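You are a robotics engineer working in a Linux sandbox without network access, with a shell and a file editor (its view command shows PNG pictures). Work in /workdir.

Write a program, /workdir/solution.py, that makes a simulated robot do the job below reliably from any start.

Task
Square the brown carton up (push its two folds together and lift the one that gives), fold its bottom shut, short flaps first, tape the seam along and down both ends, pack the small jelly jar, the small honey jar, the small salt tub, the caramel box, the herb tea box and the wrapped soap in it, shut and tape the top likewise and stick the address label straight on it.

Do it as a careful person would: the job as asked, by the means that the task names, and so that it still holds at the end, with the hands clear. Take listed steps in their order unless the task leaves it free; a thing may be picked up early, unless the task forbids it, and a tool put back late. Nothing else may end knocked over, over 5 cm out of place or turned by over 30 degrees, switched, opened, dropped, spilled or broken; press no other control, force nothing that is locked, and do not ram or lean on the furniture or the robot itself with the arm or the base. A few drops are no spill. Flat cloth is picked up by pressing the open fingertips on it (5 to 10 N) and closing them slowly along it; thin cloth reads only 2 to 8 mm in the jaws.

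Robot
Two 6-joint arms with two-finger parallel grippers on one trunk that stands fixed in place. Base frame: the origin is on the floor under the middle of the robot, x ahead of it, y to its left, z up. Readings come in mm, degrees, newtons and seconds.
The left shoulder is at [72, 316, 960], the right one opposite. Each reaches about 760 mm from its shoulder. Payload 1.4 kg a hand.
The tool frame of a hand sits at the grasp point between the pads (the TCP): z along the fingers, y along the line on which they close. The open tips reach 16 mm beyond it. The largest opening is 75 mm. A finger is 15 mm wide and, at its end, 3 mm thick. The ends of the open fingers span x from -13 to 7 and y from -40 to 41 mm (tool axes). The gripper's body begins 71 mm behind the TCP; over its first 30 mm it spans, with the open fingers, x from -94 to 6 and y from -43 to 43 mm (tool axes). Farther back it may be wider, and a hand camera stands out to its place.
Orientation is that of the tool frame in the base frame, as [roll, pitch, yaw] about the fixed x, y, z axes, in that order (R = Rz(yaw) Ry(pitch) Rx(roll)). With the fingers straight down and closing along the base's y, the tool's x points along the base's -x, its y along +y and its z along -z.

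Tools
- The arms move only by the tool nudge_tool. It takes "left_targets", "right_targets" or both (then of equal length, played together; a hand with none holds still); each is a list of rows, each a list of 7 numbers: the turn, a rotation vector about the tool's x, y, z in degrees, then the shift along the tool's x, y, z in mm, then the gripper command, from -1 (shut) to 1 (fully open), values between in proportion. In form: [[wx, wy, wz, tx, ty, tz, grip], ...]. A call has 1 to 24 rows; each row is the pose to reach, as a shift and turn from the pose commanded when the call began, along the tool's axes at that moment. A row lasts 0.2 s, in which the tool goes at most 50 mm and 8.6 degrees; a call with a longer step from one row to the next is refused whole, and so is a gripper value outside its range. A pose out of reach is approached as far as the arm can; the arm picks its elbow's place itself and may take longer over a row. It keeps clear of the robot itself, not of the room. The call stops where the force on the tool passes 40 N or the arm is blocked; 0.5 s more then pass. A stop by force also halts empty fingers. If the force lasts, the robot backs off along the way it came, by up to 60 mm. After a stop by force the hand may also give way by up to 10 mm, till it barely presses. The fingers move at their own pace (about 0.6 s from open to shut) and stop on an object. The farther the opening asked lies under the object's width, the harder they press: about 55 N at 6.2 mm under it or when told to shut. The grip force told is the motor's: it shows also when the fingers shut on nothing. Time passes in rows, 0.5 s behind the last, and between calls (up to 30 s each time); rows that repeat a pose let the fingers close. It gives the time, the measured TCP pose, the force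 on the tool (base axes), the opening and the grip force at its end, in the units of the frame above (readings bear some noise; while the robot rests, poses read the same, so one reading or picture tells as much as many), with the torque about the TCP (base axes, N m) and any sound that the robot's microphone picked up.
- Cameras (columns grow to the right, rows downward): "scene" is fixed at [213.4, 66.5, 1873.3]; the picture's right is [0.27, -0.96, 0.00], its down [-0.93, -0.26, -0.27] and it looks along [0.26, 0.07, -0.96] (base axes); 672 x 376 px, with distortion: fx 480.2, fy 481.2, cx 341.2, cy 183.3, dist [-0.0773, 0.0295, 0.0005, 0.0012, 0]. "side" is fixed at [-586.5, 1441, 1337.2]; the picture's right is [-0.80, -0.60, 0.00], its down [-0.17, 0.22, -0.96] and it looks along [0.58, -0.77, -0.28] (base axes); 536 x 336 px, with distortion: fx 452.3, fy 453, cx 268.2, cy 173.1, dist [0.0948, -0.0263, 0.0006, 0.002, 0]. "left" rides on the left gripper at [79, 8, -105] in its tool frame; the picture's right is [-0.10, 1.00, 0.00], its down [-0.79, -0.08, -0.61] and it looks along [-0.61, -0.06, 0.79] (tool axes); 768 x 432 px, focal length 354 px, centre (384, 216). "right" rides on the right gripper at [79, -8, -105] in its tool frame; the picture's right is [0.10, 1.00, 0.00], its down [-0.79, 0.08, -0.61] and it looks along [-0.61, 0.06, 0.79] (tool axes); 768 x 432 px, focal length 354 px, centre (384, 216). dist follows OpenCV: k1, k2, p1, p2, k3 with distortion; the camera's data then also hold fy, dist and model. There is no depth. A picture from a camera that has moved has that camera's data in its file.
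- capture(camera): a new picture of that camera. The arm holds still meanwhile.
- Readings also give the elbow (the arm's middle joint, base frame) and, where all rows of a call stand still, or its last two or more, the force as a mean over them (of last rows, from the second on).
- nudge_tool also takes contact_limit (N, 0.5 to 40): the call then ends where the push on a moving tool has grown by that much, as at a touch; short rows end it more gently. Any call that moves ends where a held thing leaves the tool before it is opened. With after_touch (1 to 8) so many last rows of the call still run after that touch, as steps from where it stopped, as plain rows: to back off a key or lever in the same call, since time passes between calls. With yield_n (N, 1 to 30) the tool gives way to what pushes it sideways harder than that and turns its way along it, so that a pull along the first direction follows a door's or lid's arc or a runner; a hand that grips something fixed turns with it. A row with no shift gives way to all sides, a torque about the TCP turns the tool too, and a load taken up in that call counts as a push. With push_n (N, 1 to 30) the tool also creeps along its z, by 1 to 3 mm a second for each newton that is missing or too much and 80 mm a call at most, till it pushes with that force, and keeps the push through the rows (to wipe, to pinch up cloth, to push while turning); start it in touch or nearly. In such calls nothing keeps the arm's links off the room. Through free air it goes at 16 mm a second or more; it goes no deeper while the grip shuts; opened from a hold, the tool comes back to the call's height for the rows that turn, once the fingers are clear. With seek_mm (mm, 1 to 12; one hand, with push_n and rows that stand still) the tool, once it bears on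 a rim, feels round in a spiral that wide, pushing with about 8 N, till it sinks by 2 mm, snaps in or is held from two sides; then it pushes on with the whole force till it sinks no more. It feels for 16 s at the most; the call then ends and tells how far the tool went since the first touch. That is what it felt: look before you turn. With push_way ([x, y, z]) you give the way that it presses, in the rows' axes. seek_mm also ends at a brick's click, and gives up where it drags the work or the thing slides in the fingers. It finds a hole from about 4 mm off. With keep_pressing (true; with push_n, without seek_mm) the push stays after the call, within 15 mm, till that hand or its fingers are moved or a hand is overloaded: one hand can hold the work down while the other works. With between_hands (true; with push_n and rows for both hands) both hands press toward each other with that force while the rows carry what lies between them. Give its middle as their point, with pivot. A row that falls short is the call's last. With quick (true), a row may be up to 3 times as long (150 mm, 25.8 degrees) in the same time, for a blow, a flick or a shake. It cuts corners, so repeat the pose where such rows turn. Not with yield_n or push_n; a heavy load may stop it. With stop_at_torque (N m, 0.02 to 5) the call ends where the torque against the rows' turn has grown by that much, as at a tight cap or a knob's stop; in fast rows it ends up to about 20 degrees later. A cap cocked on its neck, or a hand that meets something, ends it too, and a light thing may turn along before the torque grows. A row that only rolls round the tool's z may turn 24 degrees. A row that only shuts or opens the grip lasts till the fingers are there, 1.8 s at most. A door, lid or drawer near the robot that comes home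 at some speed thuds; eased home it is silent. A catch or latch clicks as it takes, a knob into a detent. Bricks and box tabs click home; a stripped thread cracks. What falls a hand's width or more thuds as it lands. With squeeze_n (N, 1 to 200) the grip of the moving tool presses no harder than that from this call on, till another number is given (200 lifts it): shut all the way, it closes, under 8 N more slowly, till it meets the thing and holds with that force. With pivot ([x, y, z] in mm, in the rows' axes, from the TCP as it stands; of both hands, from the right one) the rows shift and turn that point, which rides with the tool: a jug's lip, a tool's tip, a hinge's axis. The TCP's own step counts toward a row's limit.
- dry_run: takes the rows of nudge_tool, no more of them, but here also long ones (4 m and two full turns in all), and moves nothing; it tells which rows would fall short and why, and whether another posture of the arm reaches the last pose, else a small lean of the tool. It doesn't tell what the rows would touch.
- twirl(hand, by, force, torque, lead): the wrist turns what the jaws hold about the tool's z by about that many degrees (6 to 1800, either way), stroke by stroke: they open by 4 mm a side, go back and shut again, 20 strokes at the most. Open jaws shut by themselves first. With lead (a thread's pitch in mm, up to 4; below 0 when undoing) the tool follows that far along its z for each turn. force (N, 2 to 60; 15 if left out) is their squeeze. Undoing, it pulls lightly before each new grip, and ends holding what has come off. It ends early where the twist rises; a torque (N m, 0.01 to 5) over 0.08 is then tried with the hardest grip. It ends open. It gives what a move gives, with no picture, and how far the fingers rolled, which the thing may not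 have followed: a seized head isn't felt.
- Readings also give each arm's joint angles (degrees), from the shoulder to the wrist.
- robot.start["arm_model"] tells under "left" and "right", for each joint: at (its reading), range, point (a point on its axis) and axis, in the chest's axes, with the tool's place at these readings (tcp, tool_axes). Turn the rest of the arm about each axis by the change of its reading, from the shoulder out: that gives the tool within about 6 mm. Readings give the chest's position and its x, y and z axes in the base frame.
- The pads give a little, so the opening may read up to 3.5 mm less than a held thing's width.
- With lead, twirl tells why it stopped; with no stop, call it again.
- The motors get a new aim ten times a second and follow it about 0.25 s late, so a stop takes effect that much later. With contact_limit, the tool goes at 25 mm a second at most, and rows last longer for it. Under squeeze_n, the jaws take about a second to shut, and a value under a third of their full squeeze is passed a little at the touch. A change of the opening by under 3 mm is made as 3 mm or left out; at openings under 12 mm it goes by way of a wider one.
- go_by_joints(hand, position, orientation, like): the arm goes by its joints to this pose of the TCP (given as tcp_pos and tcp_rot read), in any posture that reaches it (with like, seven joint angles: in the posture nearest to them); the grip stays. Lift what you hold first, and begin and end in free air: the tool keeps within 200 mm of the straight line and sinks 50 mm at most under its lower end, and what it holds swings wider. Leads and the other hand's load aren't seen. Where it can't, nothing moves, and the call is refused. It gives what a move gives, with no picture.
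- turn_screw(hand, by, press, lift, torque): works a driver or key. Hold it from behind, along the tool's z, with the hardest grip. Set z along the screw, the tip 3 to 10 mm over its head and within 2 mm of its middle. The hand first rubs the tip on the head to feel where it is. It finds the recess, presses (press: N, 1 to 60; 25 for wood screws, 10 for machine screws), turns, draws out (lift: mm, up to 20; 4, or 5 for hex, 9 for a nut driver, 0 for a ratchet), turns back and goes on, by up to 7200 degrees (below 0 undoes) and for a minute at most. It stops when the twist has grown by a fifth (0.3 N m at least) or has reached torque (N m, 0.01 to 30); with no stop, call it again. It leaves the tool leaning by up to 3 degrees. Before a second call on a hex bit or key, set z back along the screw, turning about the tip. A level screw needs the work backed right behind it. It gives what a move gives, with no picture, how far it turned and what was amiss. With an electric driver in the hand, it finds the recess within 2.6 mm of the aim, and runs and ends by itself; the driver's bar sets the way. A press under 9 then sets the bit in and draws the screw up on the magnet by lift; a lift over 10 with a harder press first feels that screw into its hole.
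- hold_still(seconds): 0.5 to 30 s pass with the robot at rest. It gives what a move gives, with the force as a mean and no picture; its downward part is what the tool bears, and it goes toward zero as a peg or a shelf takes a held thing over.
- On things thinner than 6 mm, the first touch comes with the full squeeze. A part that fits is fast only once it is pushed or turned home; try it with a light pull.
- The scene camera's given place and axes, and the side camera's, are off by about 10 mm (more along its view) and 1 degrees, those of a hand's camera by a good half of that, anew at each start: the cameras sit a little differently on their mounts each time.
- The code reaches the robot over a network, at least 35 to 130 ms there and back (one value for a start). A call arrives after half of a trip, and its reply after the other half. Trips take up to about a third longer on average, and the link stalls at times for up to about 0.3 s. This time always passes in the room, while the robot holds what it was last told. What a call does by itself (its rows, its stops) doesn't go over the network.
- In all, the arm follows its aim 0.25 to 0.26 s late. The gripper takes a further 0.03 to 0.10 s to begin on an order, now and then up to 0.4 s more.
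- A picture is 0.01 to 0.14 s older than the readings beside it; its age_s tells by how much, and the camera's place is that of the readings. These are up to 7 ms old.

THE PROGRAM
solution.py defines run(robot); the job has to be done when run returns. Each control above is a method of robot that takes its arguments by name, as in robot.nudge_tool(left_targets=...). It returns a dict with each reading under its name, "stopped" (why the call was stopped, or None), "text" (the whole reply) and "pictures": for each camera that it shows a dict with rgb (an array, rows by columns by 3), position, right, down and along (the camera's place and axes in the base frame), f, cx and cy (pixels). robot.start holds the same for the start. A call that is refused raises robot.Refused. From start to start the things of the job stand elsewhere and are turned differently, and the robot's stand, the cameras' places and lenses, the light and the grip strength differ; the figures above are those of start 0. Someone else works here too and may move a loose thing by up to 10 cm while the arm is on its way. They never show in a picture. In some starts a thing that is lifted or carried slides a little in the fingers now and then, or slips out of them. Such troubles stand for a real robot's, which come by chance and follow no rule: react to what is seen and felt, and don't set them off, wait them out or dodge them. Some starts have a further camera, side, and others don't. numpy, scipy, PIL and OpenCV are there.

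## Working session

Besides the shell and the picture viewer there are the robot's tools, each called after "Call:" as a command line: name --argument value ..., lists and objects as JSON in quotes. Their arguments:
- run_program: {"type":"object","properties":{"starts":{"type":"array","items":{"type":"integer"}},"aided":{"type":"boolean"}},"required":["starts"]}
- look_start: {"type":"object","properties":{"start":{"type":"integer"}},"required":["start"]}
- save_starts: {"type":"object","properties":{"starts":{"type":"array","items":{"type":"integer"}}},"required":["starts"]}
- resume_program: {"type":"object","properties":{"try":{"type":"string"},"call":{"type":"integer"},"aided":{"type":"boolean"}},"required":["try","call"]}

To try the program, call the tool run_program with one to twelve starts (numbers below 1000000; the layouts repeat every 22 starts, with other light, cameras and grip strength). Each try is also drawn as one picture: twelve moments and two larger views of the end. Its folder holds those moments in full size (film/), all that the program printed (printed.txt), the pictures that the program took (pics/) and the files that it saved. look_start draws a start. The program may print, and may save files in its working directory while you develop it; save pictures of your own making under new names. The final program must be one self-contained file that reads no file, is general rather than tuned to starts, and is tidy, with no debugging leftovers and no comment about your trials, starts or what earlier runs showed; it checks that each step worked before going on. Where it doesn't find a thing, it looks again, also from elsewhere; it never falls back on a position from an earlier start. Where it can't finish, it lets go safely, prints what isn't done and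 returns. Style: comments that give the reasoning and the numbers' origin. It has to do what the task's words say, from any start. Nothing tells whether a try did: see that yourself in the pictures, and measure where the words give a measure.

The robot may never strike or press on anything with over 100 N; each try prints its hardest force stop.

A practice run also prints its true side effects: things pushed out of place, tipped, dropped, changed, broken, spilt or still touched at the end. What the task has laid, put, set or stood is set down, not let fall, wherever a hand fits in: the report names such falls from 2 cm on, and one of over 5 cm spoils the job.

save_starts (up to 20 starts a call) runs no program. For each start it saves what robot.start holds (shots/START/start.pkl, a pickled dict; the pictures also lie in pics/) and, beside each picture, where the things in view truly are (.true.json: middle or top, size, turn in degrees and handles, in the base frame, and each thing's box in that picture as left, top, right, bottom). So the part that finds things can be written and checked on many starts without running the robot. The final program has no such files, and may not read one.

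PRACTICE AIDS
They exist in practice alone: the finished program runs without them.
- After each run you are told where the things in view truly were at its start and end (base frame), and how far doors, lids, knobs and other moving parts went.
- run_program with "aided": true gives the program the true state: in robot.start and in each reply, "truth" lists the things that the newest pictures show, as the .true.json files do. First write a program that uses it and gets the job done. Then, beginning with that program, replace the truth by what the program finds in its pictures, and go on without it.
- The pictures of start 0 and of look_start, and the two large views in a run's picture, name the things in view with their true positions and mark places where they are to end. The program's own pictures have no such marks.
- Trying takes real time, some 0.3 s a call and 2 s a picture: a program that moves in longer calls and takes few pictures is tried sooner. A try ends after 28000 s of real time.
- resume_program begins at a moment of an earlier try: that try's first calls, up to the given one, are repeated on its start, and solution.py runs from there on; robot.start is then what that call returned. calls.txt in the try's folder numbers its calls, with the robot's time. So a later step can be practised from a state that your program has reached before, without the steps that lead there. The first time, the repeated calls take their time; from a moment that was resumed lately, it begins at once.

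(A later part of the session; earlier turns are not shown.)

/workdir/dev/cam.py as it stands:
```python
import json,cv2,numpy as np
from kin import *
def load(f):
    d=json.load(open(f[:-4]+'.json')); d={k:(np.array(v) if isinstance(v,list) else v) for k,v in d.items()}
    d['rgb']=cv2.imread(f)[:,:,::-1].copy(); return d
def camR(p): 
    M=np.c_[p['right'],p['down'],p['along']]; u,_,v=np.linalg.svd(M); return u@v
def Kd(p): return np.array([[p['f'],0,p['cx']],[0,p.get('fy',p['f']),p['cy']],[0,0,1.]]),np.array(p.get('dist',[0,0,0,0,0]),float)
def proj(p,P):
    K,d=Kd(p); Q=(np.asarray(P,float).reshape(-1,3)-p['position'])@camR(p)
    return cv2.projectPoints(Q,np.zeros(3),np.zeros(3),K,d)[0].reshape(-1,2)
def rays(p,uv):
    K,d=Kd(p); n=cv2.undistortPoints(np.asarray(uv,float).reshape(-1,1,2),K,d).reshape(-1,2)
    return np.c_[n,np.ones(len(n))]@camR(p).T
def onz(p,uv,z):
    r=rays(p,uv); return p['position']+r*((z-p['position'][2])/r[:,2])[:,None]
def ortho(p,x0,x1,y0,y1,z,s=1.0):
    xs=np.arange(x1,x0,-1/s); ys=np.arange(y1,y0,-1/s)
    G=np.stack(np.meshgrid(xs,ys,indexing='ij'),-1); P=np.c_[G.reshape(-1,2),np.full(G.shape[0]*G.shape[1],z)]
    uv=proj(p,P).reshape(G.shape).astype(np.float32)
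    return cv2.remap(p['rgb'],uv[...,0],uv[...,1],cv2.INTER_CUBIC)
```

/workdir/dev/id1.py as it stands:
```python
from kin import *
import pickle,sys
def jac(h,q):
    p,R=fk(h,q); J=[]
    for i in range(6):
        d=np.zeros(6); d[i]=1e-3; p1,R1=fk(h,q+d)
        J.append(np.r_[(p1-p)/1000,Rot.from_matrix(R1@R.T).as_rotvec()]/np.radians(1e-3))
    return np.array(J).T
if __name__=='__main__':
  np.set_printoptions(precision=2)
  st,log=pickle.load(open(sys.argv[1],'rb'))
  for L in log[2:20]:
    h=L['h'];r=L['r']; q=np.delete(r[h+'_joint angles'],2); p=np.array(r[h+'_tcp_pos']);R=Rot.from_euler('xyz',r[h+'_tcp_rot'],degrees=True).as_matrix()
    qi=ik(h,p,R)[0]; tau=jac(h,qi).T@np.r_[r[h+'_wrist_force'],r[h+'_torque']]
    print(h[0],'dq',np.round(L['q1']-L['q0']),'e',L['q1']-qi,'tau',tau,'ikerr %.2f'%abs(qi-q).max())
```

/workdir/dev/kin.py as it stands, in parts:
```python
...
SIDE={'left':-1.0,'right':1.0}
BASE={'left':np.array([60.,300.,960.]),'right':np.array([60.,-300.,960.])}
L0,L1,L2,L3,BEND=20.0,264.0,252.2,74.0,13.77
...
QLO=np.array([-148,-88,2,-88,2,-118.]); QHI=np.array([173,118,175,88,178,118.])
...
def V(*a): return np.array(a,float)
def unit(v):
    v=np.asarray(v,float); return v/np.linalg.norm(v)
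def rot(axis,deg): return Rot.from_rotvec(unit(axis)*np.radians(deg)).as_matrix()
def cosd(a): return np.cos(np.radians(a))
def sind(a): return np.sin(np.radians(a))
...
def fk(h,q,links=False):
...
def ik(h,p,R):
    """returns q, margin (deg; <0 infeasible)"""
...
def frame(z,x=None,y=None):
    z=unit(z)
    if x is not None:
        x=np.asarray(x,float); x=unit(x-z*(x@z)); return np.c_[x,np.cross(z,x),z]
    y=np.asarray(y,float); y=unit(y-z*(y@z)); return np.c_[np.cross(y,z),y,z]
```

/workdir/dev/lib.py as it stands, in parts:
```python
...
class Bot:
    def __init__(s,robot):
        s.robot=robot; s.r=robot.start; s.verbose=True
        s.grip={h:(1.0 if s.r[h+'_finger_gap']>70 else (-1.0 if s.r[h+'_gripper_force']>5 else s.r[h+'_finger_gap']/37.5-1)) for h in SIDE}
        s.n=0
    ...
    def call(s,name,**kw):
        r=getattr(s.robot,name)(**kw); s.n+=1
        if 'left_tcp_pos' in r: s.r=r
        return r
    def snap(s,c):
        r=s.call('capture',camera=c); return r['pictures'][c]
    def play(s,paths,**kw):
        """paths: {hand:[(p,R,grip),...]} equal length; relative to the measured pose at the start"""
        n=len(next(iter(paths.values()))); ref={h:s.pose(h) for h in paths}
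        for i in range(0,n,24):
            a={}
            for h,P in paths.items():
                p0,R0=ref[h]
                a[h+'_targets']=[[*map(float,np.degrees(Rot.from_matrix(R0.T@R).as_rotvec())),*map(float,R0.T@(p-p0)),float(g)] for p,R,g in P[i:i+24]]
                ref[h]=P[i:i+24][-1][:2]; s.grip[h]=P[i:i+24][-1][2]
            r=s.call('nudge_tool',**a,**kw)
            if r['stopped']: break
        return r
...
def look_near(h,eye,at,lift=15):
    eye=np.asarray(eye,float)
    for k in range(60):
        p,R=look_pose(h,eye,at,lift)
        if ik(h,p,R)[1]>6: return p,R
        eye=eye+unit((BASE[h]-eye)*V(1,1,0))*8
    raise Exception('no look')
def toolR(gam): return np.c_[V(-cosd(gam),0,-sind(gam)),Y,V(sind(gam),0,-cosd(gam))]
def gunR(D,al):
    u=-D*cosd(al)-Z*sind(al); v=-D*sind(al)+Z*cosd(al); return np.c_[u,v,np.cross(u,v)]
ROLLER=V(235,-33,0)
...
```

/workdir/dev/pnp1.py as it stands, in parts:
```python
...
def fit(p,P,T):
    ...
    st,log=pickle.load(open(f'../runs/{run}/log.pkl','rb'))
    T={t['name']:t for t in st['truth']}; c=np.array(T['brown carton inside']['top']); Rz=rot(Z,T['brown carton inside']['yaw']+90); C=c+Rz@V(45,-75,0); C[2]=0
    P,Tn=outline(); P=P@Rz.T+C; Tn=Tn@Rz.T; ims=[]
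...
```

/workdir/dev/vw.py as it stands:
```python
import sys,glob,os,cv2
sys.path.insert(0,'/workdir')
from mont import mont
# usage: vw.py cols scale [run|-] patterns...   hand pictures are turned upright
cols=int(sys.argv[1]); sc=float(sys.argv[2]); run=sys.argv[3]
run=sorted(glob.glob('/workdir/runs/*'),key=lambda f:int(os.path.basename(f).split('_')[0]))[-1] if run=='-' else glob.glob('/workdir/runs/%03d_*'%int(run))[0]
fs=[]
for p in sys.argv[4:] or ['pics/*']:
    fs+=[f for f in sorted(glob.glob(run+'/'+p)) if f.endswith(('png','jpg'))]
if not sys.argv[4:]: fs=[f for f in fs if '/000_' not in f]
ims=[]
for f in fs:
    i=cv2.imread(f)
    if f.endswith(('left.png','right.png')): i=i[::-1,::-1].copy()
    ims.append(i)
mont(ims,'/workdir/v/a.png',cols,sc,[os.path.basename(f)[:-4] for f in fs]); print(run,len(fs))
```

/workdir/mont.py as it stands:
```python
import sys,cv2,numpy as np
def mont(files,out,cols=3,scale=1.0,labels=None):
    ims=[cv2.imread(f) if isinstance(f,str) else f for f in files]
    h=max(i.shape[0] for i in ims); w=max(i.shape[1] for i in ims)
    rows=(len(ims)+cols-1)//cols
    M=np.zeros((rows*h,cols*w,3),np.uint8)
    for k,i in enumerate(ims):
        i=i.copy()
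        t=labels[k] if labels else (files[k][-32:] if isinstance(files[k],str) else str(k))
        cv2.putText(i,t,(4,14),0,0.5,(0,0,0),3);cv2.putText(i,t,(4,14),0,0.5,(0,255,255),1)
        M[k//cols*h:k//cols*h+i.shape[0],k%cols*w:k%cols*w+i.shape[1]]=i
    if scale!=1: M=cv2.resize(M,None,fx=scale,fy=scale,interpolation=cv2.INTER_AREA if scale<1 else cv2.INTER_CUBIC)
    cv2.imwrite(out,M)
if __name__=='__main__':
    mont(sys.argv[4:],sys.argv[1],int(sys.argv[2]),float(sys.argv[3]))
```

View /workdir/v/a.png

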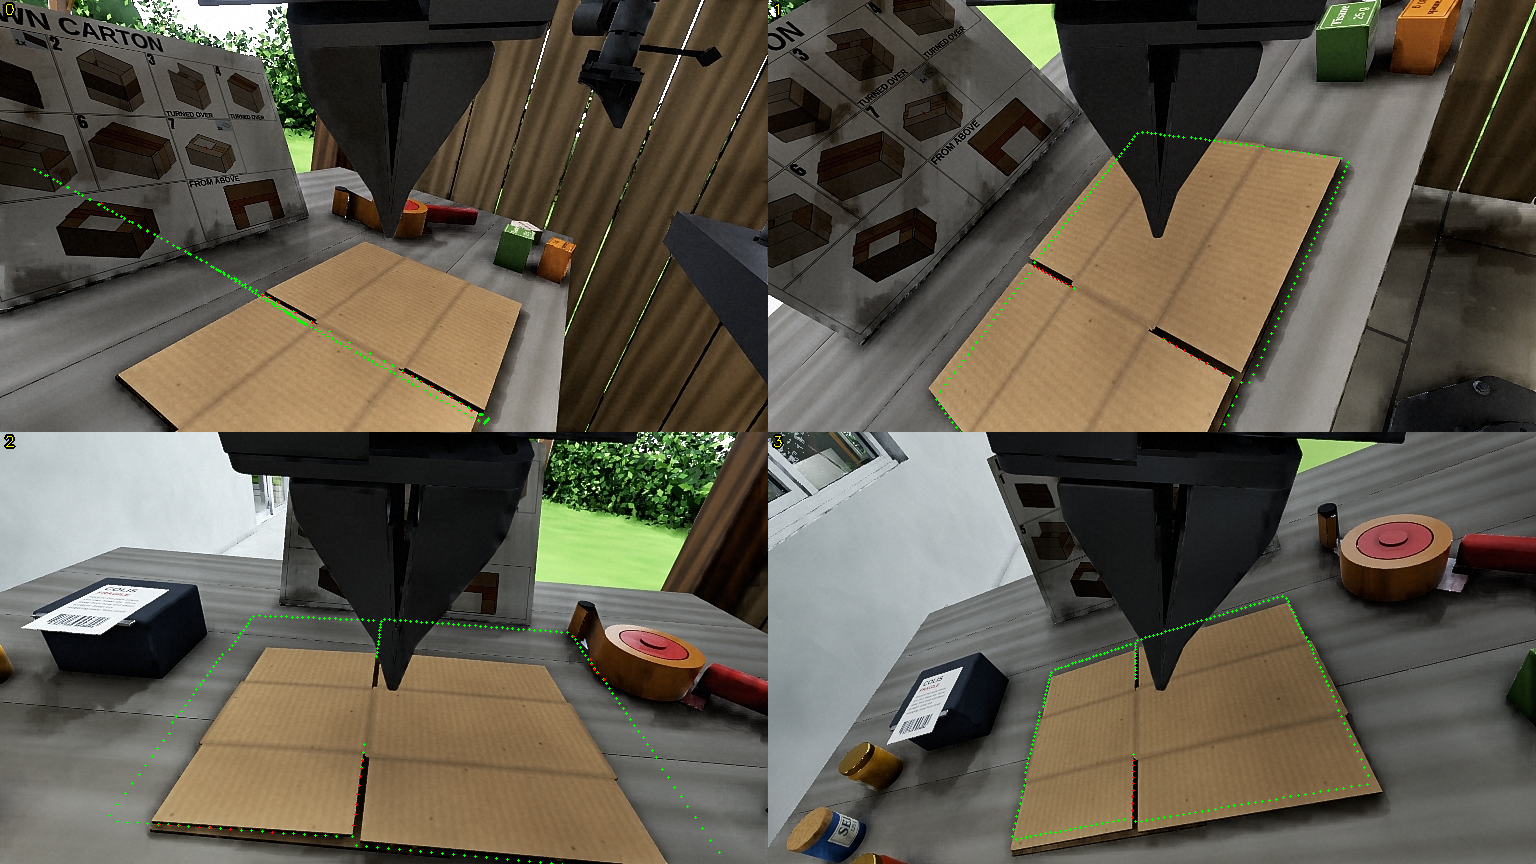

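```bash
cd /workdir/dev; sed -i 's/^SG=-1/SG=1/' pnp1.py; python3 pnp1.py 009_start17 009_start0; cat > cal1.py <<'E'
from id1 import *
from cam import *
from scipy.optimize import least_squares
import sys
np.set_printoptions(precision=2)
def rv(x): return Rot.from_rotvec(np.radians(x)).as_matrix()
for run in sys.argv[1:]:
  log=pickle.load(open(f'../runs/{run}/fit.pkl','rb'))
  for h in SIDE:
    D=[]
    for L in log:
      if L['h']!=h or 'true' not in L or len(L['obs'][0])<90 or L['med']>.6: continue
      r=L['r']; p=np.array(r[h+'_tcp_pos']);R=Rot.from_euler('xyz',r[h+'_tcp_rot'],degrees=True).as_matrix()
      q=ik(h,p,R)[0]; Rc=R.T@camR(L['pic']); tc=R.T@(L['pic']['position']-p)
      S,E,P,W,T,R=fk(h,q,True); u=V(cosd(SIDE[h]*q[0]),sind(SIDE[h]*q[0]),0)
      cg=W+R@V(10,0,60)
      g=V(0,((E-S)@u*1.2+(P-S)@u*.8+(cg-S)@u*1.0)/1000,((P-E)@u*.8+(cg-E)@u)/1000,(cg-P)@u/100,np.cross(cg-W,-Z)@(R@rot(Z,-SIDE[h]*q[5])@X)*SIDE[h]/100,R[2,1]*SIDE[h])
      D.append((q,Rc,tc,L['obs'],L['true'],g,np.sign(L['q1']-L['q0']),L['pic']['f']))
    def campose(x,d):
        q,Rc,tc,obs,tru,g,sg,f=d
        p,R=fk(h,q+x[:6]+x[12:18]*g+x[18:24]*sg+x[24:30]*np.tanh(g*5)+x[30:36]*(q-V(0,30,90,40,90,0))/50)
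        return p+R@(tc+x[6:9])+x[36:39],R@rv(x[9:12])@Rc
    def res(x,sig):
        out=[x/sig]
        for d in D:
            c,R=campose(x,d); P,e,n=[a[::4] for a in d[3]]; Q=(P-c)@R; uv=Q[:,:2]/Q[:,2:]*d[7]+[384,216]
            out.append(((uv-e)*n).sum(1)/1.0)
        return np.concatenate(out)
    print(run,h,len(D))
    for name,on in [('off',[]),('grav',[12]),('grav+dir',[12,18]),('grav+play',[12,24]),('grav+scale',[12,30]),('all',[12,18,24,30])]:
        sig=np.r_[[3]*6,[5]*3,[1]*3,[1e-3]*24,[1e-3]*3]
        for o in on: sig[o:o+6]=2
        s=least_squares(res,np.zeros(39),args=(sig,),x_scale=sig); x=s.x
        ep=[np.linalg.norm(campose(x,d)[0]-d[4][0]) for d in D]; er=[np.degrees(Rot.from_matrix(campose(x,d)[1]@d[4][1].T).magnitude()) for d in D]
        print('  %-10s rms px %.2f pos %.1f rot %.2f'%(name,np.std(s.fun[39:]),np.median(ep),np.median(er)))
        if name in('all',): print('     off',x[:6],'cam',x[6:12],'\n     ',*[x[o:o+6] for o in on])
E
python3 cal1.py 009_start0 009_start17
```

```text
left [ 9.3  4.3 -6.6  1.2  2.4 -0.6] 0.15 122
left [ 6.2 10.9 -0.4  2.   1.2 -0.4] 0.17 123
left [ 5.8  5.7 -2.6  1.7  2.  -0.5] 0.12 124
left [ 4.2  4.1 -1.3  1.5  2.  -0.5] 0.14 129
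left [ 3.9  2.6 -4.3  2.6  0.9 -0.1] 0.11 124
right [-3.7 15.6  4.6  2.1 -4.5  0.4] 0.11 112
right [-13.1  27.7   7.7   0.6  -5.6  -1.3] 0.22 113
right [ -5.    7.1 -13.    1.1  -6.1  -1.2] 0.38 133
right [-1.1  9.1 -4.9  1.8 -4.6  0.3] 0.08 126
right [ 1.5  5.5 -1.6  1.2 -4.7  0.2] 0.12 122
right [-4.  16.5  8.1  0.5 -5.   0.1] 0.19 124
left [ 6.4 14.4 -1.7 -1.   1.9  0.8] 0.14 102
left [ 0.7 11.5 -3.  -1.   1.4  0.6] 0.08 115
left [-2.5 14.9 -0.8 -1.1  1.2  0.8] 0.15 114
left [-3.6  9.2 -5.9 -1.8  0.9  0.9] 0.12 143
left [-4.2  7.4 -6.7 -0.7  0.4  0.9] 0.13 124
right [-11.5  12.5  -9.1   1.3  -1.9  -1.6] 0.09 148
right [-10.9  -1.2  -6.1   1.4  -1.1  -1.5] 0.20 110
right [-2.7 13.8 -0.1  0.3 -0.9 -2.2] 0.16 165
right [ 4.7 11.7 -4.4  0.1 -1.2 -2.3] 0.15 134
right [-4.3 15.7 -8.3  0.3 -1.7 -2.2] 0.10 135
right [-8.1 10.4 -3.2  1.  -1.1 -1.8] 0.11 138
009_start0 left 22
  off        rms px 1.14 pos 2.9 rot 0.47
  grav       rms px 1.09 pos 2.2 rot 0.37
  grav+dir   rms px 0.79 pos 2.0 rot 0.28
  grav+play  rms px 0.96 pos 2.2 rot 0.34
  grav+scale rms px 1.01 pos 2.2 rot 0.32
  all        rms px 0.60 pos 1.8 rot 0.28
     off [-0.69  0.86 -0.78  1.17 -1.18 -0.15] cam [ 9.2   2.87  2.56  0.14 -0.41 -0.29] 
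      [ 0.    0.44  0.61 -0.44 -1.74  0.05] [-0.15 -0.04  0.   -0.02 -0.05 -0.08] [ 0.   -1.16  0.08  0.28  0.89  0.13] [-0.31 -0.38 -0.27 -0.41  0.59 -0.11]
009_start0 right 22
  off        rms px 1.12 pos 2.8 rot 0.42
  grav       rms px 1.03 pos 2.6 rot 0.34
  grav+dir   rms px 0.85 pos 2.9 rot 0.35
  grav+play  rms px 1.00 pos 2.5 rot 0.35
  grav+scale rms px 1.02 pos 2.3 rot 0.33
  all        rms px 0.78 pos 2.9 rot 0.38
     off [-0.09 -1.02 -0.18 -0.96  0.13  2.16] cam [-0.42  7.84  4.21  1.15 -1.   -0.28] 
      [ 0.   -2.04  2.28 -0.36 -2.19 -0.64] [-0.14 -0.04 -0.01 -0.02 -0.06  0.01] [ 0.    2.75 -0.57  0.38  0.77  0.1 ] [ 0.2   1.48 -0.14 -0.19  0.35 -0.03]
009_start17 left 22
  off        rms px 1.29 pos 5.4 rot 0.82
  grav       rms px 0.90 pos 3.2 rot 0.49
  grav+dir   rms px 0.73 pos 2.8 rot 0.42
  grav+play  rms px 0.89 pos 3.1 rot 0.46
  grav+scale rms px 0.79 pos 2.6 rot 0.41
  all        rms px 0.61 pos 2.4 rot 0.35
     off [-0.17  1.77 -0.97  2.79  0.24 -1.04] cam [ 1.95  0.98  5.11 -0.11 -0.28  0.17] 
      [ 0.    1.08 -1.6   0.27  1.85 -0.19] [-0.1  -0.06 -0.04 -0.05 -0.05 -0.09] [-0.   -1.11 -0.45  0.25 -0.08  0.38] [-0.9  -1.43 -0.18  0.    0.68 -0.22]
009_start17 right 22
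  off        rms px 1.96 pos 9.9 rot 1.08
  grav       rms px 1.61 pos 6.8 rot 0.71
  grav+dir   rms px 1.54 pos 6.3 rot 0.72
  grav+play  rms px 1.57 pos 6.3 rot 0.72
  grav+scale rms px 1.51 pos 6.7 rot 0.74
  all        rms px 1.40 pos 7.1 rot 0.79
     off [ 0.   -4.34  2.55 -4.41  0.16  0.97] cam [-8.88 -1.79  0.22  0.63 -0.55 -0.66] 
      [ 0.    0.34 -0.16  0.8  -5.71 -0.88] [-0.11 -0.02  0.   -0.05 -0.01 -0.1 ] [-0.    1.69  0.71 -0.58  0.87 -0.09] [ 1.07  1.29  0.51  0.79 -0.96  0.17]
```

```bash
cd /workdir; cat runs/008_start0/calls.txt | sed -n '1,3p;15,19p'
cat > dev/core.py <<'E'
import numpy as np, pickle, os
from kin import *
KP=V(80,80,80,10,10,10)
LAG=V(.25,.6,.55,.42,.42,.42)
def rv(x): return Rot.from_rotvec(np.radians(x)).as_matrix()
def rotvec(R): return np.degrees(Rot.from_matrix(R).as_rotvec())
def axes(h,q):
    s=SIDE[h]; S,E,P,W,T,R=fk(h,q,True); n=V(-sind(s*q[0]),cosd(s*q[0]),0)
    return np.array([s*Z,n,n,n,s*(R@rot(Z,-s*q[5]))[:,0],s*R[:,2]]),np.array([BASE[h],S,E,P,W,W]),T,R
def jac(h,q,pt):
    A,P,T,R=axes(h,q); return np.cross(A,(T+R@pt-P)/1000)     # 6x3: torque per N
def weight(h,q):
    A,P,T,R=axes(h,q); t=np.zeros(6)
    for m,c,n in ((1.2,(P[1]+P[2])/2,2),(1.0,(P[2]+P[3])/2,3),(.5,(P[3]+P[4])/2,4),(.8,P[4]+R@V(10,0,60),6)):
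        t[:n]+=np.cross(A[:n],(c-P[:n])/1000)@V(0,0,-9.81*m)
    return t
class Arm:
    def __init__(s,b,h):
        s.b=b; s.h=h; s.off=np.zeros(6); s.flex=np.zeros(6); s.load=None; s.trim=np.zeros(6); s.lag=np.zeros(6)
        s.cam=np.zeros(6); s.grip=1.0; s.sync()
    def read(s):
        r=s.b.r; return np.array(r[s.h+'_tcp_pos'],float),Rot.from_euler('xyz',r[s.h+'_tcp_rot'],degrees=True).as_matrix()
    def q(s): return ik(s.h,*s.read())[0]
    def sync(s):
        s.qc=s.q(); s.aim=s.pose(); s.push=None; s.trim=np.zeros(6); s.lag=np.zeros(6); s.qc=s.qc+s.ff(s.qc,None)
    def err(s,q): return s.off+s.flex*weight(s.h,q)
    def pose(s):
        q=s.q(); return fk(s.h,q+s.err(q))
    @property
    def p(s): return s.pose()[0]
    @property
    def R(s): return s.pose()[1]
    @property
    def gap(s): return s.b.r[s.h+'_finger_gap']
    def ff(s,q,push):
        t=np.zeros(6)
        if s.load: t+=jac(s.h,q,s.load[1])@V(0,0,s.load[0])
        if push is not None: t+=jac(s.h,q,push[1])@push[0]
        return np.degrees(t/KP)
    def felt(s,pt=V(0,0,12)):
        """force the hand exerts at tool point pt, from the joints' deflection"""
        q=s.q(); t=np.radians(s.qc-q-s.ff(q,None))*KP; w=1/(np.radians(LAG)*KP)
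        return np.linalg.lstsq(jac(s.h,q,pt)*w[:,None],t*w,rcond=None)[0]
    def motor(s,p,R):
        q,m=ik(s.h,p,R); return q-s.err(q-s.off),m
    def plan(s,way,step=40,turn=7.5,n=None,joint=False,pt=V(0,0,0)):
        """way: [(p,R,grip,push)], None = keep; returns rows (q_true-motor, grip, push)"""
        p0,R0=s.aim; g0=s.grip; f0=s.push; out=[]
        for w in way:
            w=list(w)+[None]*(4-len(w))
            R=R0 if w[1] is None else w[1]; p=p0+R0@pt-R@pt if w[0] is None else np.asarray(w[0],float)-R@pt; g=g0 if w[2] is None else w[2]
            f=f0 if w[3] is None else (np.asarray(w[3],float),pt if pt.any() else V(0,0,12))
            v=rotvec(R0.T@R); qa,qb=s.motor(p0,R0)[0],s.motor(p,R)[0]
            k=n or max(1,int(np.ceil(max(np.linalg.norm(p+R@pt-p0-R0@pt)/step,np.linalg.norm(p-p0)/step,np.linalg.norm(v)/turn,abs(qb-qa).max()/turn if joint else 0))))
            for i in range(1,k+1):
                t=i/k; Ri=R0@rv(v*t)
                q,m=(qa+(qb-qa)*t,s.motor(p,R)[1]) if joint else s.motor((p0+R0@pt)*(1-t)+(p+R@pt)*t-Ri@pt,Ri)
                if m<0 and i==k: print('  LIMIT',s.h,round(m),q)
                fi=None if f is None else ((f[0]*t+(0 if f0 is None else f0[0])*(1-t)),f[1])
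                out.append((q,g,fi,(p,R)))
            p0,R0,g0,f0=p,R,g,f
        return out
class Bot:
    def __init__(s,robot):
        s.robot=robot; s.r=robot.start; s.n=0; s.verbose=True
        s.L=Arm(s,'left'); s.R=Arm(s,'right'); s.mem={}
    def call(s,name,**kw):
        r=getattr(s.robot,name)(**kw); s.n+=1
        if 'left_tcp_pos' in r: s.r=r
        return r
    def snap(s,c): return s.call('capture',camera=c)['pictures'][c]
    def play(s,plans,tag=None,**kw):
        n=max(map(len,plans.values())); Q={}
        for a,P in plans.items():
            P=P+[P[-1]]*(n-len(P)); Q[a]=[]; last=a.motor(*a.aim)[0]
            for q,g,f,_ in P:
                a.lag=np.clip(a.lag+(q-last),-LAG,LAG); last=q
                c=np.clip(q+a.ff(q,f)+a.lag+a.trim,QLO+1.5,QHI-1.5); c[2]=max(c[2],BEND+8)
                Q[a].append((c,g))
            a.aim=P[-1][3]; a.push=P[-1][2]; a.grip=P[-1][1]
        rows={a:[] for a in Q}; prev={a:a.qc for a in Q}
        for i in range(n):
            k=1
            for a in Q:
                (p0,R0),(p1,R1)=fk(a.h,prev[a]),fk(a.h,Q[a][i][0])
                k=max(k,int(np.ceil(max(np.linalg.norm(p1-p0)/46,np.linalg.norm(rotvec(R0.T@R1))/8))))
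            for a in Q:
                rows[a]+=[(prev[a]+(Q[a][i][0]-prev[a])*j/k,Q[a][i][1]) for j in range(1,k+1)]; prev[a]=Q[a][i][0]
        for i in range(0,len(next(iter(rows.values()))),24):
            args={}
            for a,P in rows.items():
                p0,R0=fk(a.h,a.qc); args[a.h+'_targets']=[]
                for q,g in P[i:i+24]:
                    p,R=fk(a.h,q); args[a.h+'_targets'].append([*map(float,rotvec(R0.T@R)),*map(float,R0.T@(p-p0)),float(g)])
                a.qc=q
            r=s.call('nudge_tool',**args,**kw)
            extra=[l for l in r['text'].split('\n') if not l.startswith(('clock','left','right','chest'))]
            if extra: print('  TEXT',extra)
            if r['stopped']:
                for a in rows: a.sync()
                break
        if s.verbose and tag!='': 
            for a in plans: s.show(a,tag or '')
        return r
    def show(s,a,tag=''):
        p,R=a.pose()
        print(f"#{s.n} {tag} {a.h[0]} p{p.round()} err{(p-a.aim[0]).round()} {np.linalg.norm(rotvec(R@a.aim[1].T)):.0f}deg felt{a.felt(a.push[1] if a.push is not None else V(0,0,12))} gap {a.gap}".replace('. ',' ').replace('.]',']').replace('  ',' '))
    def move(s,a,p=None,R=None,g=None,f=None,tag=None,step=40,turn=7.5,joint=False,pt=V(0,0,0),n=None,**kw):
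        return s.play({a:a.plan([(p,R,g,f)],step,turn,n,joint,pt)},tag,**kw)
    def move2(s,L,R,tag=None,step=40,turn=7.5,joint=False,pt=V(0,0,0),**kw):
        n=max(len(s.L.plan([L],step,turn,None,joint,pt)),len(s.R.plan([R],step,turn,None,joint,pt)))
        return s.play({s.L:s.L.plan([L],n=n,joint=joint,pt=pt),s.R:s.R.plan([R],n=n,joint=joint,pt=pt)},tag,**kw)
    def save(s,name):
        pickle.dump((s.n,[{k:v for k,v in a.__dict__.items() if k!='b'} for a in (s.L,s.R)],s.mem),open(name+'.ck','wb')); print('CKPT',name,'call',s.n)
    def restore(s,run,name):
        s.n,A,s.mem=pickle.load(open(f'/workdir/runs/{run}/{name}.ck','rb'))
        s.L.__dict__.update(A[0]); s.R.__dict__.update(A[1])
CAM={'left':(V(79,8,-105),unit([-0.61,-0.06,0.79])),'right':(V(79,-8,-105),unit([-0.61,0.06,0.79]))}
from lib import look_pose,look_near,toolR,gunR,ROLLER
def tr(b,*keys):
    o=''
    for t in b.r.get('truth',[]):
        if any(k in t['name'] for k in keys):
            n=t['name'].replace('brown carton','c').replace(' flap','').replace('bottom','B').replace('top','T')
            o+=f" {n} {t['now'] if 'now' in t else [int(v) for v in t.get('centre',t.get('top'))]+[t.get('yaw'),t.get('tilt')]};"
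    print('    ',o)
E
cd dev; cat > cal2.py <<'E'
from core import *
from cam import *
from scipy.optimize import least_squares
import sys
np.set_printoptions(precision=2)
for run in sys.argv[1:]:
  log=pickle.load(open(f'../runs/{run}/fit.pkl','rb')); out={}
  for h in SIDE:
    D=[]
    for L in log:
      if L['h']!=h or 'true' not in L or len(L['obs'][0])<90 or L['med']>.3: continue
      r=L['r']; p=np.array(r[h+'_tcp_pos']);R=Rot.from_euler('xyz',r[h+'_tcp_rot'],degrees=True).as_matrix()
      q=ik(h,p,R)[0]; D.append((q,R.T@camR(L['pic']),R.T@(L['pic']['position']-p),L['obs'],L['true'],weight(h,q),L['pic']['f']))
    def campose(x,d):
        p,R=fk(h,d[0]+x[:6]+x[12:18]*d[5]); return p+R@(d[2]+x[6:9]),R@rv(x[9:12])@d[1]
    sig=np.r_[[2]*6,[5]*3,[.6]*3,[.2]*3,[1.5]*3]
    def res(x):
        out=[x/sig]
        for d in D:
            c,R=campose(x,d); P,e,n=[a[::6] for a in d[3]]; Q=(P-c)@R; out.append(((Q[:,:2]/Q[:,2:]*d[6]+[384,216]-e)*n).sum(1)/1.5)
        return np.concatenate(out)
    s=least_squares(res,np.zeros(18),x_scale=sig,loss='soft_l1'); x=s.x; out[h]=x
    print(run,h,len(D),np.std(s.fun[18:])*1.5,x[:6],x[6:12],x[12:])
  pickle.dump(out,open(f'cal_{run[4:]}.pkl','wb'))
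print(D[0][1],D[0][2],D[5][2])
E
python3 cal2.py 009_start0 009_start17
```

```text
1 3.0 s nudge_tool
2 4.0 s nudge_tool
3 4.1 s capture
15 20.6 s capture
16 20.7 s capture
17 21.9 s nudge_tool
18 23.5 s nudge_tool
19 24.9 s nudge_tool
009_start0 left 22 1.0782823278985818 [-0.92 -0.31  0.63  0.86 -1.19  0.06] [ 7.55  3.09  2.59  0.08 -0.4  -0.07] [-0.    0.01 -0.13  0.33 -0.32  1.09]
009_start0 right 22 1.0666452881165782 [ 0.12 -0.68  0.11 -0.66  0.11  1.81] [-0.31  7.83  5.66  1.11 -1.05 -0.02] [-0.    0.06  0.04  0.18  0.42  2.94]
009_start17 left 22 0.8758077532975501 [-0.68  0.86 -1.04  2.98  0.36 -1.13] [-0.73  1.59  9.71 -0.04 -0.22  0.03] [-0.   -0.04 -0.06  0.77 -0.47  0.57]
009_start17 right 21 1.6589886259567932 [ 0.93 -2.98  2.69 -4.44  0.43  0.34] [-7.1   0.11 -4.05  0.55 -0.42 -0.03] [ 0.    0.18 -0.07  0.07  0.76  1.32]
[[ 0.1  -0.79 -0.61]
 [ 1.    0.08  0.06]
 [-0.   -0.61  0.79]] [  79.97   -7.72 -104.72] [  80.06   -7.67 -105.08]
```

```bash
cd /workdir; cat > dev/ex.py <<'E'
from core import *
def start(robot,run=None,ck=None,cal='start0'):
    b=Bot(robot)
    if run: b.restore(run,ck)
    else:
        C=pickle.load(open(f'/workdir/dev/cal_{cal}.pkl','rb'))
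        for a in (b.L,b.R): x=C[a.h]; a.off=x[:6]; a.cam=x[6:12]; a.flex=x[12:]; a.sync()
    return b
def settle(b,a,n=2,tol=2.5,tag='settle'):
    for i in range(n):
        if np.linalg.norm(a.p-a.aim[0])<tol: break
        a.trim=a.trim+a.motor(*a.aim)[0]-a.q(); b.move(a,tag='')
    b.show(a,tag)
def look(b,a,eye,at,lift=20,g=-1):
    b.move(a,*look_near(a.h,eye,at,lift),g,joint=True,tag=''); b.snap(a.h)
GAM=30; GRIP=V(45,0,-12); RPT=toolR(GAM).T@(ROLLER-GRIP)
def pick_gun(b):
    a=b.R; G=rot(Z,45); R=G@toolR(GAM); p=V(545,-319,749)+G@GRIP
    b.move(a,p+Z*120,R,1,joint=True); b.move(a,p+Z*40); b.move(a,p,step=10); settle(b,a); a.trim*=0
    b.move(a,g=-1,n=5); a.load=(4.3,toolR(GAM).T@(V(105,10,0)-GRIP)); b.move(a,p+Z*180,step=20)
E
cat > solution.py <<'E'
import sys; sys.path.insert(0,'/workdir/dev')
from ex import *
def run(robot):
    b=start(robot); a=b.R
    pick_gun(b); print(a.qc-a.q(),a.ff(a.q(),None))
    look(b,b.L,[440,340,880],[470,0,750])
    b.save('gun')
    for az,al,y in [(195,80,20),(55,120,-20)]:
        D=V(cosd(az),sind(az),0); R=gunR(D,al)@toolR(GAM); c=V(485,y,733+12)-D*30
        b.move(a,c+Z*60,R,pt=RPT,joint=True); print(a.qc-a.q(),a.ff(a.q(),None)); b.snap('left'); tr(b,'gun')
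        b.move(a,c,pt=RPT,step=10)
        b.move(a,c,f=-Z*12,pt=RPT,n=5); b.snap('left'); tr(b,'gun')
        b.move(a,c+D*60,pt=RPT,step=10); b.snap('left'); tr(b,'gun','inside')
        b.move(a,c+D*60+Z*60,f=Z*0,pt=RPT,step=10); b.snap('left'); tr(b,'gun','inside')
        b.move(a,c+Z*150,pt=RPT)
E
```

```text
(no output)
```

Call:
run_program --starts '[0]' --aided true

```text
start 0: the program ran to its end; ended at 51 s after 31 calls; force stops 0; side effects: parcel gun is still touched; picture: runs/010_start0/film.png
truly, at the start (base frame, mm): brown carton middle [485.0, 175.0, 722.0], turned -90.0 degrees; small jelly jar middle [340.0, 425.0, 751.0], turned -107.0 degrees; brown carton inside top [440.0, 175.0, 798.0], turned -90.0 degrees; small honey jar middle [504.0, 555.0, 751.0], turned -140.0 degrees; small salt tub middle [410.0, 564.0, 750.0], turned 30.0 degrees; caramel box middle [331.0, -255.0, 750.0], turned 83.0 degrees; herb tea box middle [400.0, -237.0, 752.0], turned -87.0 degrees; wrapped soap middle [400.0, -404.0, 737.0], turned -46.0 degrees; address label middle [555.0, 435.0, 795.0], turned -90.0 degrees; brown carton back bottom flap middle [396.0, 25.0, 731.0], turned to 0.0 degrees (shut 90.0, open 0.0); brown carton back wall middle [485.0, 25.0, 731.0], turned to 178.0 degrees (shut 90.0, open 0.0); brown carton front bottom flap middle [396.0, 175.0, 722.0], turned to 0.0 degrees (shut 90.0, open 0.0); brown carton left bottom flap middle [400.0, 210.0, 728.0], turned to 0.0 degrees (shut 90.0, open 0.0); brown carton back top flap middle [574.0, 25.0, 731.0], turned to 0.0 degrees (shut 90.0, open 0.0); brown carton left wall middle [485.0, 210.0, 728.0], turned to 2.0 degrees (shut 90.0, open 0.0); brown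 carton front top flap middle [574.0, 175.0, 722.0], turned to 0.0 degrees (shut 90.0, open 0.0)
truly, at the end (base frame, mm): brown carton middle [485.0, 175.0, 722.0], turned -90.0 degrees; small jelly jar middle [340.0, 425.0, 751.0], turned -107.0 degrees; brown carton inside top [440.0, 175.0, 798.0], turned -90.0 degrees; small honey jar middle [504.0, 555.0, 751.0], turned -140.0 degrees; small salt tub middle [410.0, 564.0, 750.0], turned 30.0 degrees; caramel box middle [331.0, -255.0, 750.0], turned 83.0 degrees; herb tea box middle [400.0, -237.0, 752.0], turned -87.0 degrees; wrapped soap middle [400.0, -404.0, 737.0], turned -46.0 degrees; address label middle [555.0, 435.0, 795.0], turned -90.0 degrees; red tape gun middle [400.0, -134.0, 986.0], turned 53.0 degrees; brown carton left wall middle [485.0, 210.0, 728.0], turned to 2.0 degrees (shut 90.0, open 0.0); brown carton left bottom flap middle [400.0, 210.0, 728.0], turned to 0.0 degrees (shut 90.0, open 0.0); brown carton front bottom flap middle [396.0, 175.0, 722.0], turned to -0.0 degrees (shut 90.0, open 0.0); brown carton left top flap middle [570.0, 210.0, 728.0], turned to 0.0 degrees (shut 90.0, open 0.0); brown carton front top flap middle [574.0, 175.0, 722.0], turned to -0.0 degrees (shut 90.0, open 0.0); brown carton back wall middle [485.0, 25.0, 731.0], turned to 178.0 degrees (shut 90.0, open 0.0)
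truly, parts that move: brown carton back bottom flap turns from 90 (shut) to 0 (open) degrees: 0 at the start, 0 to 0 on the way, 0 at the end; brown carton back wall turns from 90 (shut) to 0 (open) degrees: 178 at the start, 178 to 178 on the way, 178 at the end; brown carton front bottom flap turns from 90 (shut) to 0 (open) degrees: 0 at the start, 0 to 0 on the way, -0 at the end; brown carton left bottom flap turns from 90 (shut) to 0 (open) degrees: 0 at the start, 0 to 0 on the way, 0 at the end; brown carton back top flap turns from 90 (shut) to 0 (open) degrees: 0 at the start, 0 to 0 on the way, 0 at the end; brown carton left wall turns from 90 (shut) to 0 (open) degrees: 2 at the start, 2 to 2 on the way, 2 at the end; brown carton front top flap turns from 90 (shut) to 0 (open) degrees: 0 at the start, 0 to 0 on the way, -0 at the end; brown carton left top flap turns from 90 (shut) to 0 (open) degrees: 0 at the start, 0 to 0 on the way, 0 at the end
#1 r p[ 575 -290 860] err[-2 -3 3] 0deg felt[ 0.9 0.6 -1.4] gap 75.0
#2 r p[ 575 -290 778] err[-2 -3 1] 0deg felt[ 1  0.7 -2.5] gap 75.0
#3 r p[ 576 -290 739] err[-1 -2 2] 0deg felt[ 1.1 0.7 -2.5] gap 75.0
#5 settle r p[ 575 -288 735] err[-2 -1 -2] 0deg felt[ 1.2 0.8 -2.2] gap 75.0
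#6 r p[ 576 -289 735] err[-1 -2 -2] 0deg felt[ 0.6 0.4 -1.5] gap 21.8
#7 r p[ 579 -288 914] err[ 2 -1 -3] 0deg felt[-0.8 -0.4 2.6] gap 21.8
[-0.  -3.1 -0.8 -2.  -2.   0.1] [ 0.  -1.6 -1.  -2.2 -2.   0.1]
CKPT gun call 9
#10 r p[ 509  39 1003] err[-2 0 5] 0deg felt[-0  0.7 0.1] gap 21.8
[ 0.2 -0.4 -1.7 -1.7 -4.  -0.3] [ 0.  -1.6 -1.  -1.6 -3.6 -0.3]
      red tape gun [535, 32, 953, 14.0, 90];
#12 r p[510 41 942] err[0 2 4] 0deg felt[-0.2 0.3 -0 ] gap 21.8
#13 r p[511 40 938] err[0 1 0] 1deg felt[ -0.1  0.9 -12.7] gap 21.8
      red tape gun [538, 34, 892, 16.0, 90];
#15 r p[458 25 938] err[5 1 0] 3deg felt[ -0.7 -0.1 -12.1] gap 21.8
      c inside [440, 172, 802, -90.0, None]; red tape gun [488, 19, 893, 17.0, 91];
#17 r p[454 24 993] err[ 2 0 -4] 1deg felt[0.1 0 0.6] gap 21.8
      c inside [440, 175, 799, -90.0, None]; red tape gun [480, 16, 942, 13.0, 90];
  LIMIT right -28 [19.9 62.9 13.5 85.7 30.9 97.8]
#19 r p[ 492  34 1035] err[-19 -6 -53] 9deg felt[-1 -1.8 1.7] gap 21.8
#22 r p[ 407 -153 951] err[ 1 -0 -3] 0deg felt[-3.8 -1  4.1] gap 21.8
[ 0.5 -1.8 -0.5 -2.8  3.8 -0.3] [ 0.  -1.  -0.9 -2.6  2.9 -0. ]
      red tape gun [402, -139, 896, 54.0, 91];
#24 r p[ 407 -151 895] err[0 2 2] 0deg felt[-0.2 -0.3 0.5] gap 21.8
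#25 r p[ 404 -152 889] err[-2 1 -4] 2deg felt[ 0.6 -0.1 -11.9] gap 21.8
      red tape gun [401, -139, 838, 53.0, 91];
#27 r p[ 440 -109 891] err[-1 -5 -3] 2deg felt[ -1.4  0.2 -10.3] gap 21.8
      c inside [440, 172, 802, -90.0, None]; red tape gun [437, -97, 840, 50.0, 92];
#29 r p[ 442 -103 952] err[ 1 0 -1] 1deg felt[-2.6 -0.5 2.4] gap 21.8
      c inside [440, 175, 798, -90.0, None]; red tape gun [438, -89, 897, 53.0, 91];
#31 r p[ 405 -150 1041] err[-2 2 -2] 0deg felt[ 2.8 0.6 -2.9] gap 21.8
```

```bash
cd /workdir; python3 dev/vw.py 3 0.8 -
```

```text
/workdir/runs/010_start0 9
```

View /workdir/v/a.png

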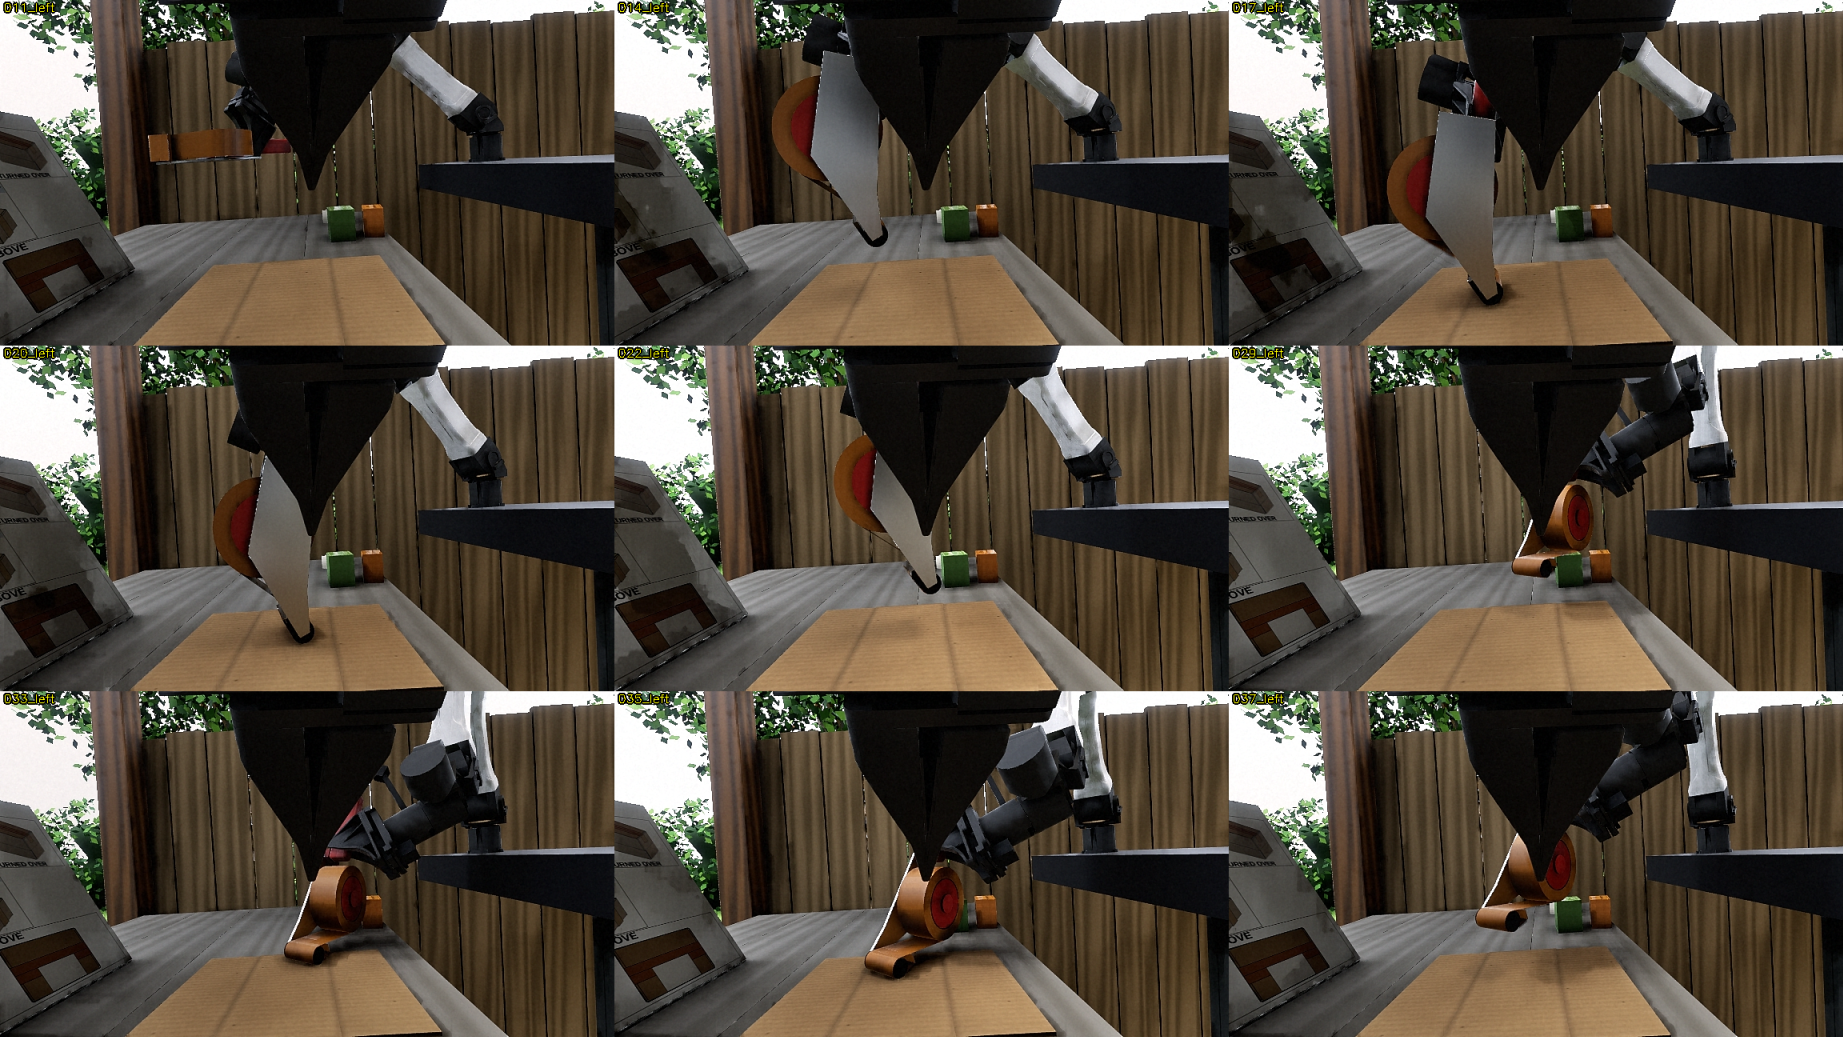

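```bash
cd /workdir; cat >> dev/ex.py <<'E'
def lean(az,deg,y):
    """tool pointing down, leaning its tips toward azimuth az by deg; closing axis near y"""
    return frame(V(cosd(az)*sind(deg),sind(az)*sind(deg),-cosd(deg)),y=y)
E
cat > solution.py <<'E'
import sys; sys.path.insert(0,'/workdir/dev')
from ex import *
def run(robot):
    b=start(robot); L,R=b.L,b.R
    RL=lean(-90,35,Y); RR=lean(90,20,Y); pl=V(-3,0,16); pr=V(-3,-37.5,16)
    b.move(L,V(485,305,850),RL,-1,joint=True,pt=pl,tag=''); b.move(R,V(485,-100,850),RR,1,joint=True,pt=pr,tag='')
    b.move(L,V(485,300,722),pt=pl,step=20); b.move(R,V(485,-100,722),pt=pr,step=20)
    b.move(L,V(485,288,720),f=V(0,-4,-2),pt=pl,n=3);  b.move(R,V(485,-85,721),f=V(0,5,0),pt=pr,n=3)
    b.snap('right'); b.snap('left'); tr(b,'wall','inside')
    b.save('touch')
    for th in (10,20,40,60,80,90,100):
        b.move(R,V(485,65-152*cosd(th),720+150*sind(th)),pt=pr,step=10); b.snap('scene'); tr(b,'wall','inside')
        if th in(20,60,90,100): b.snap('right')
    b.show(L); b.save('sq')
    b.move(R,V(485,-20,940),f=0*X,pt=pr,step=10); b.snap('scene'); tr(b,'wall','inside','flap')
    b.call('hold_still',seconds=10); tr(b,'wall')
E
```

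```text
(no output)
```

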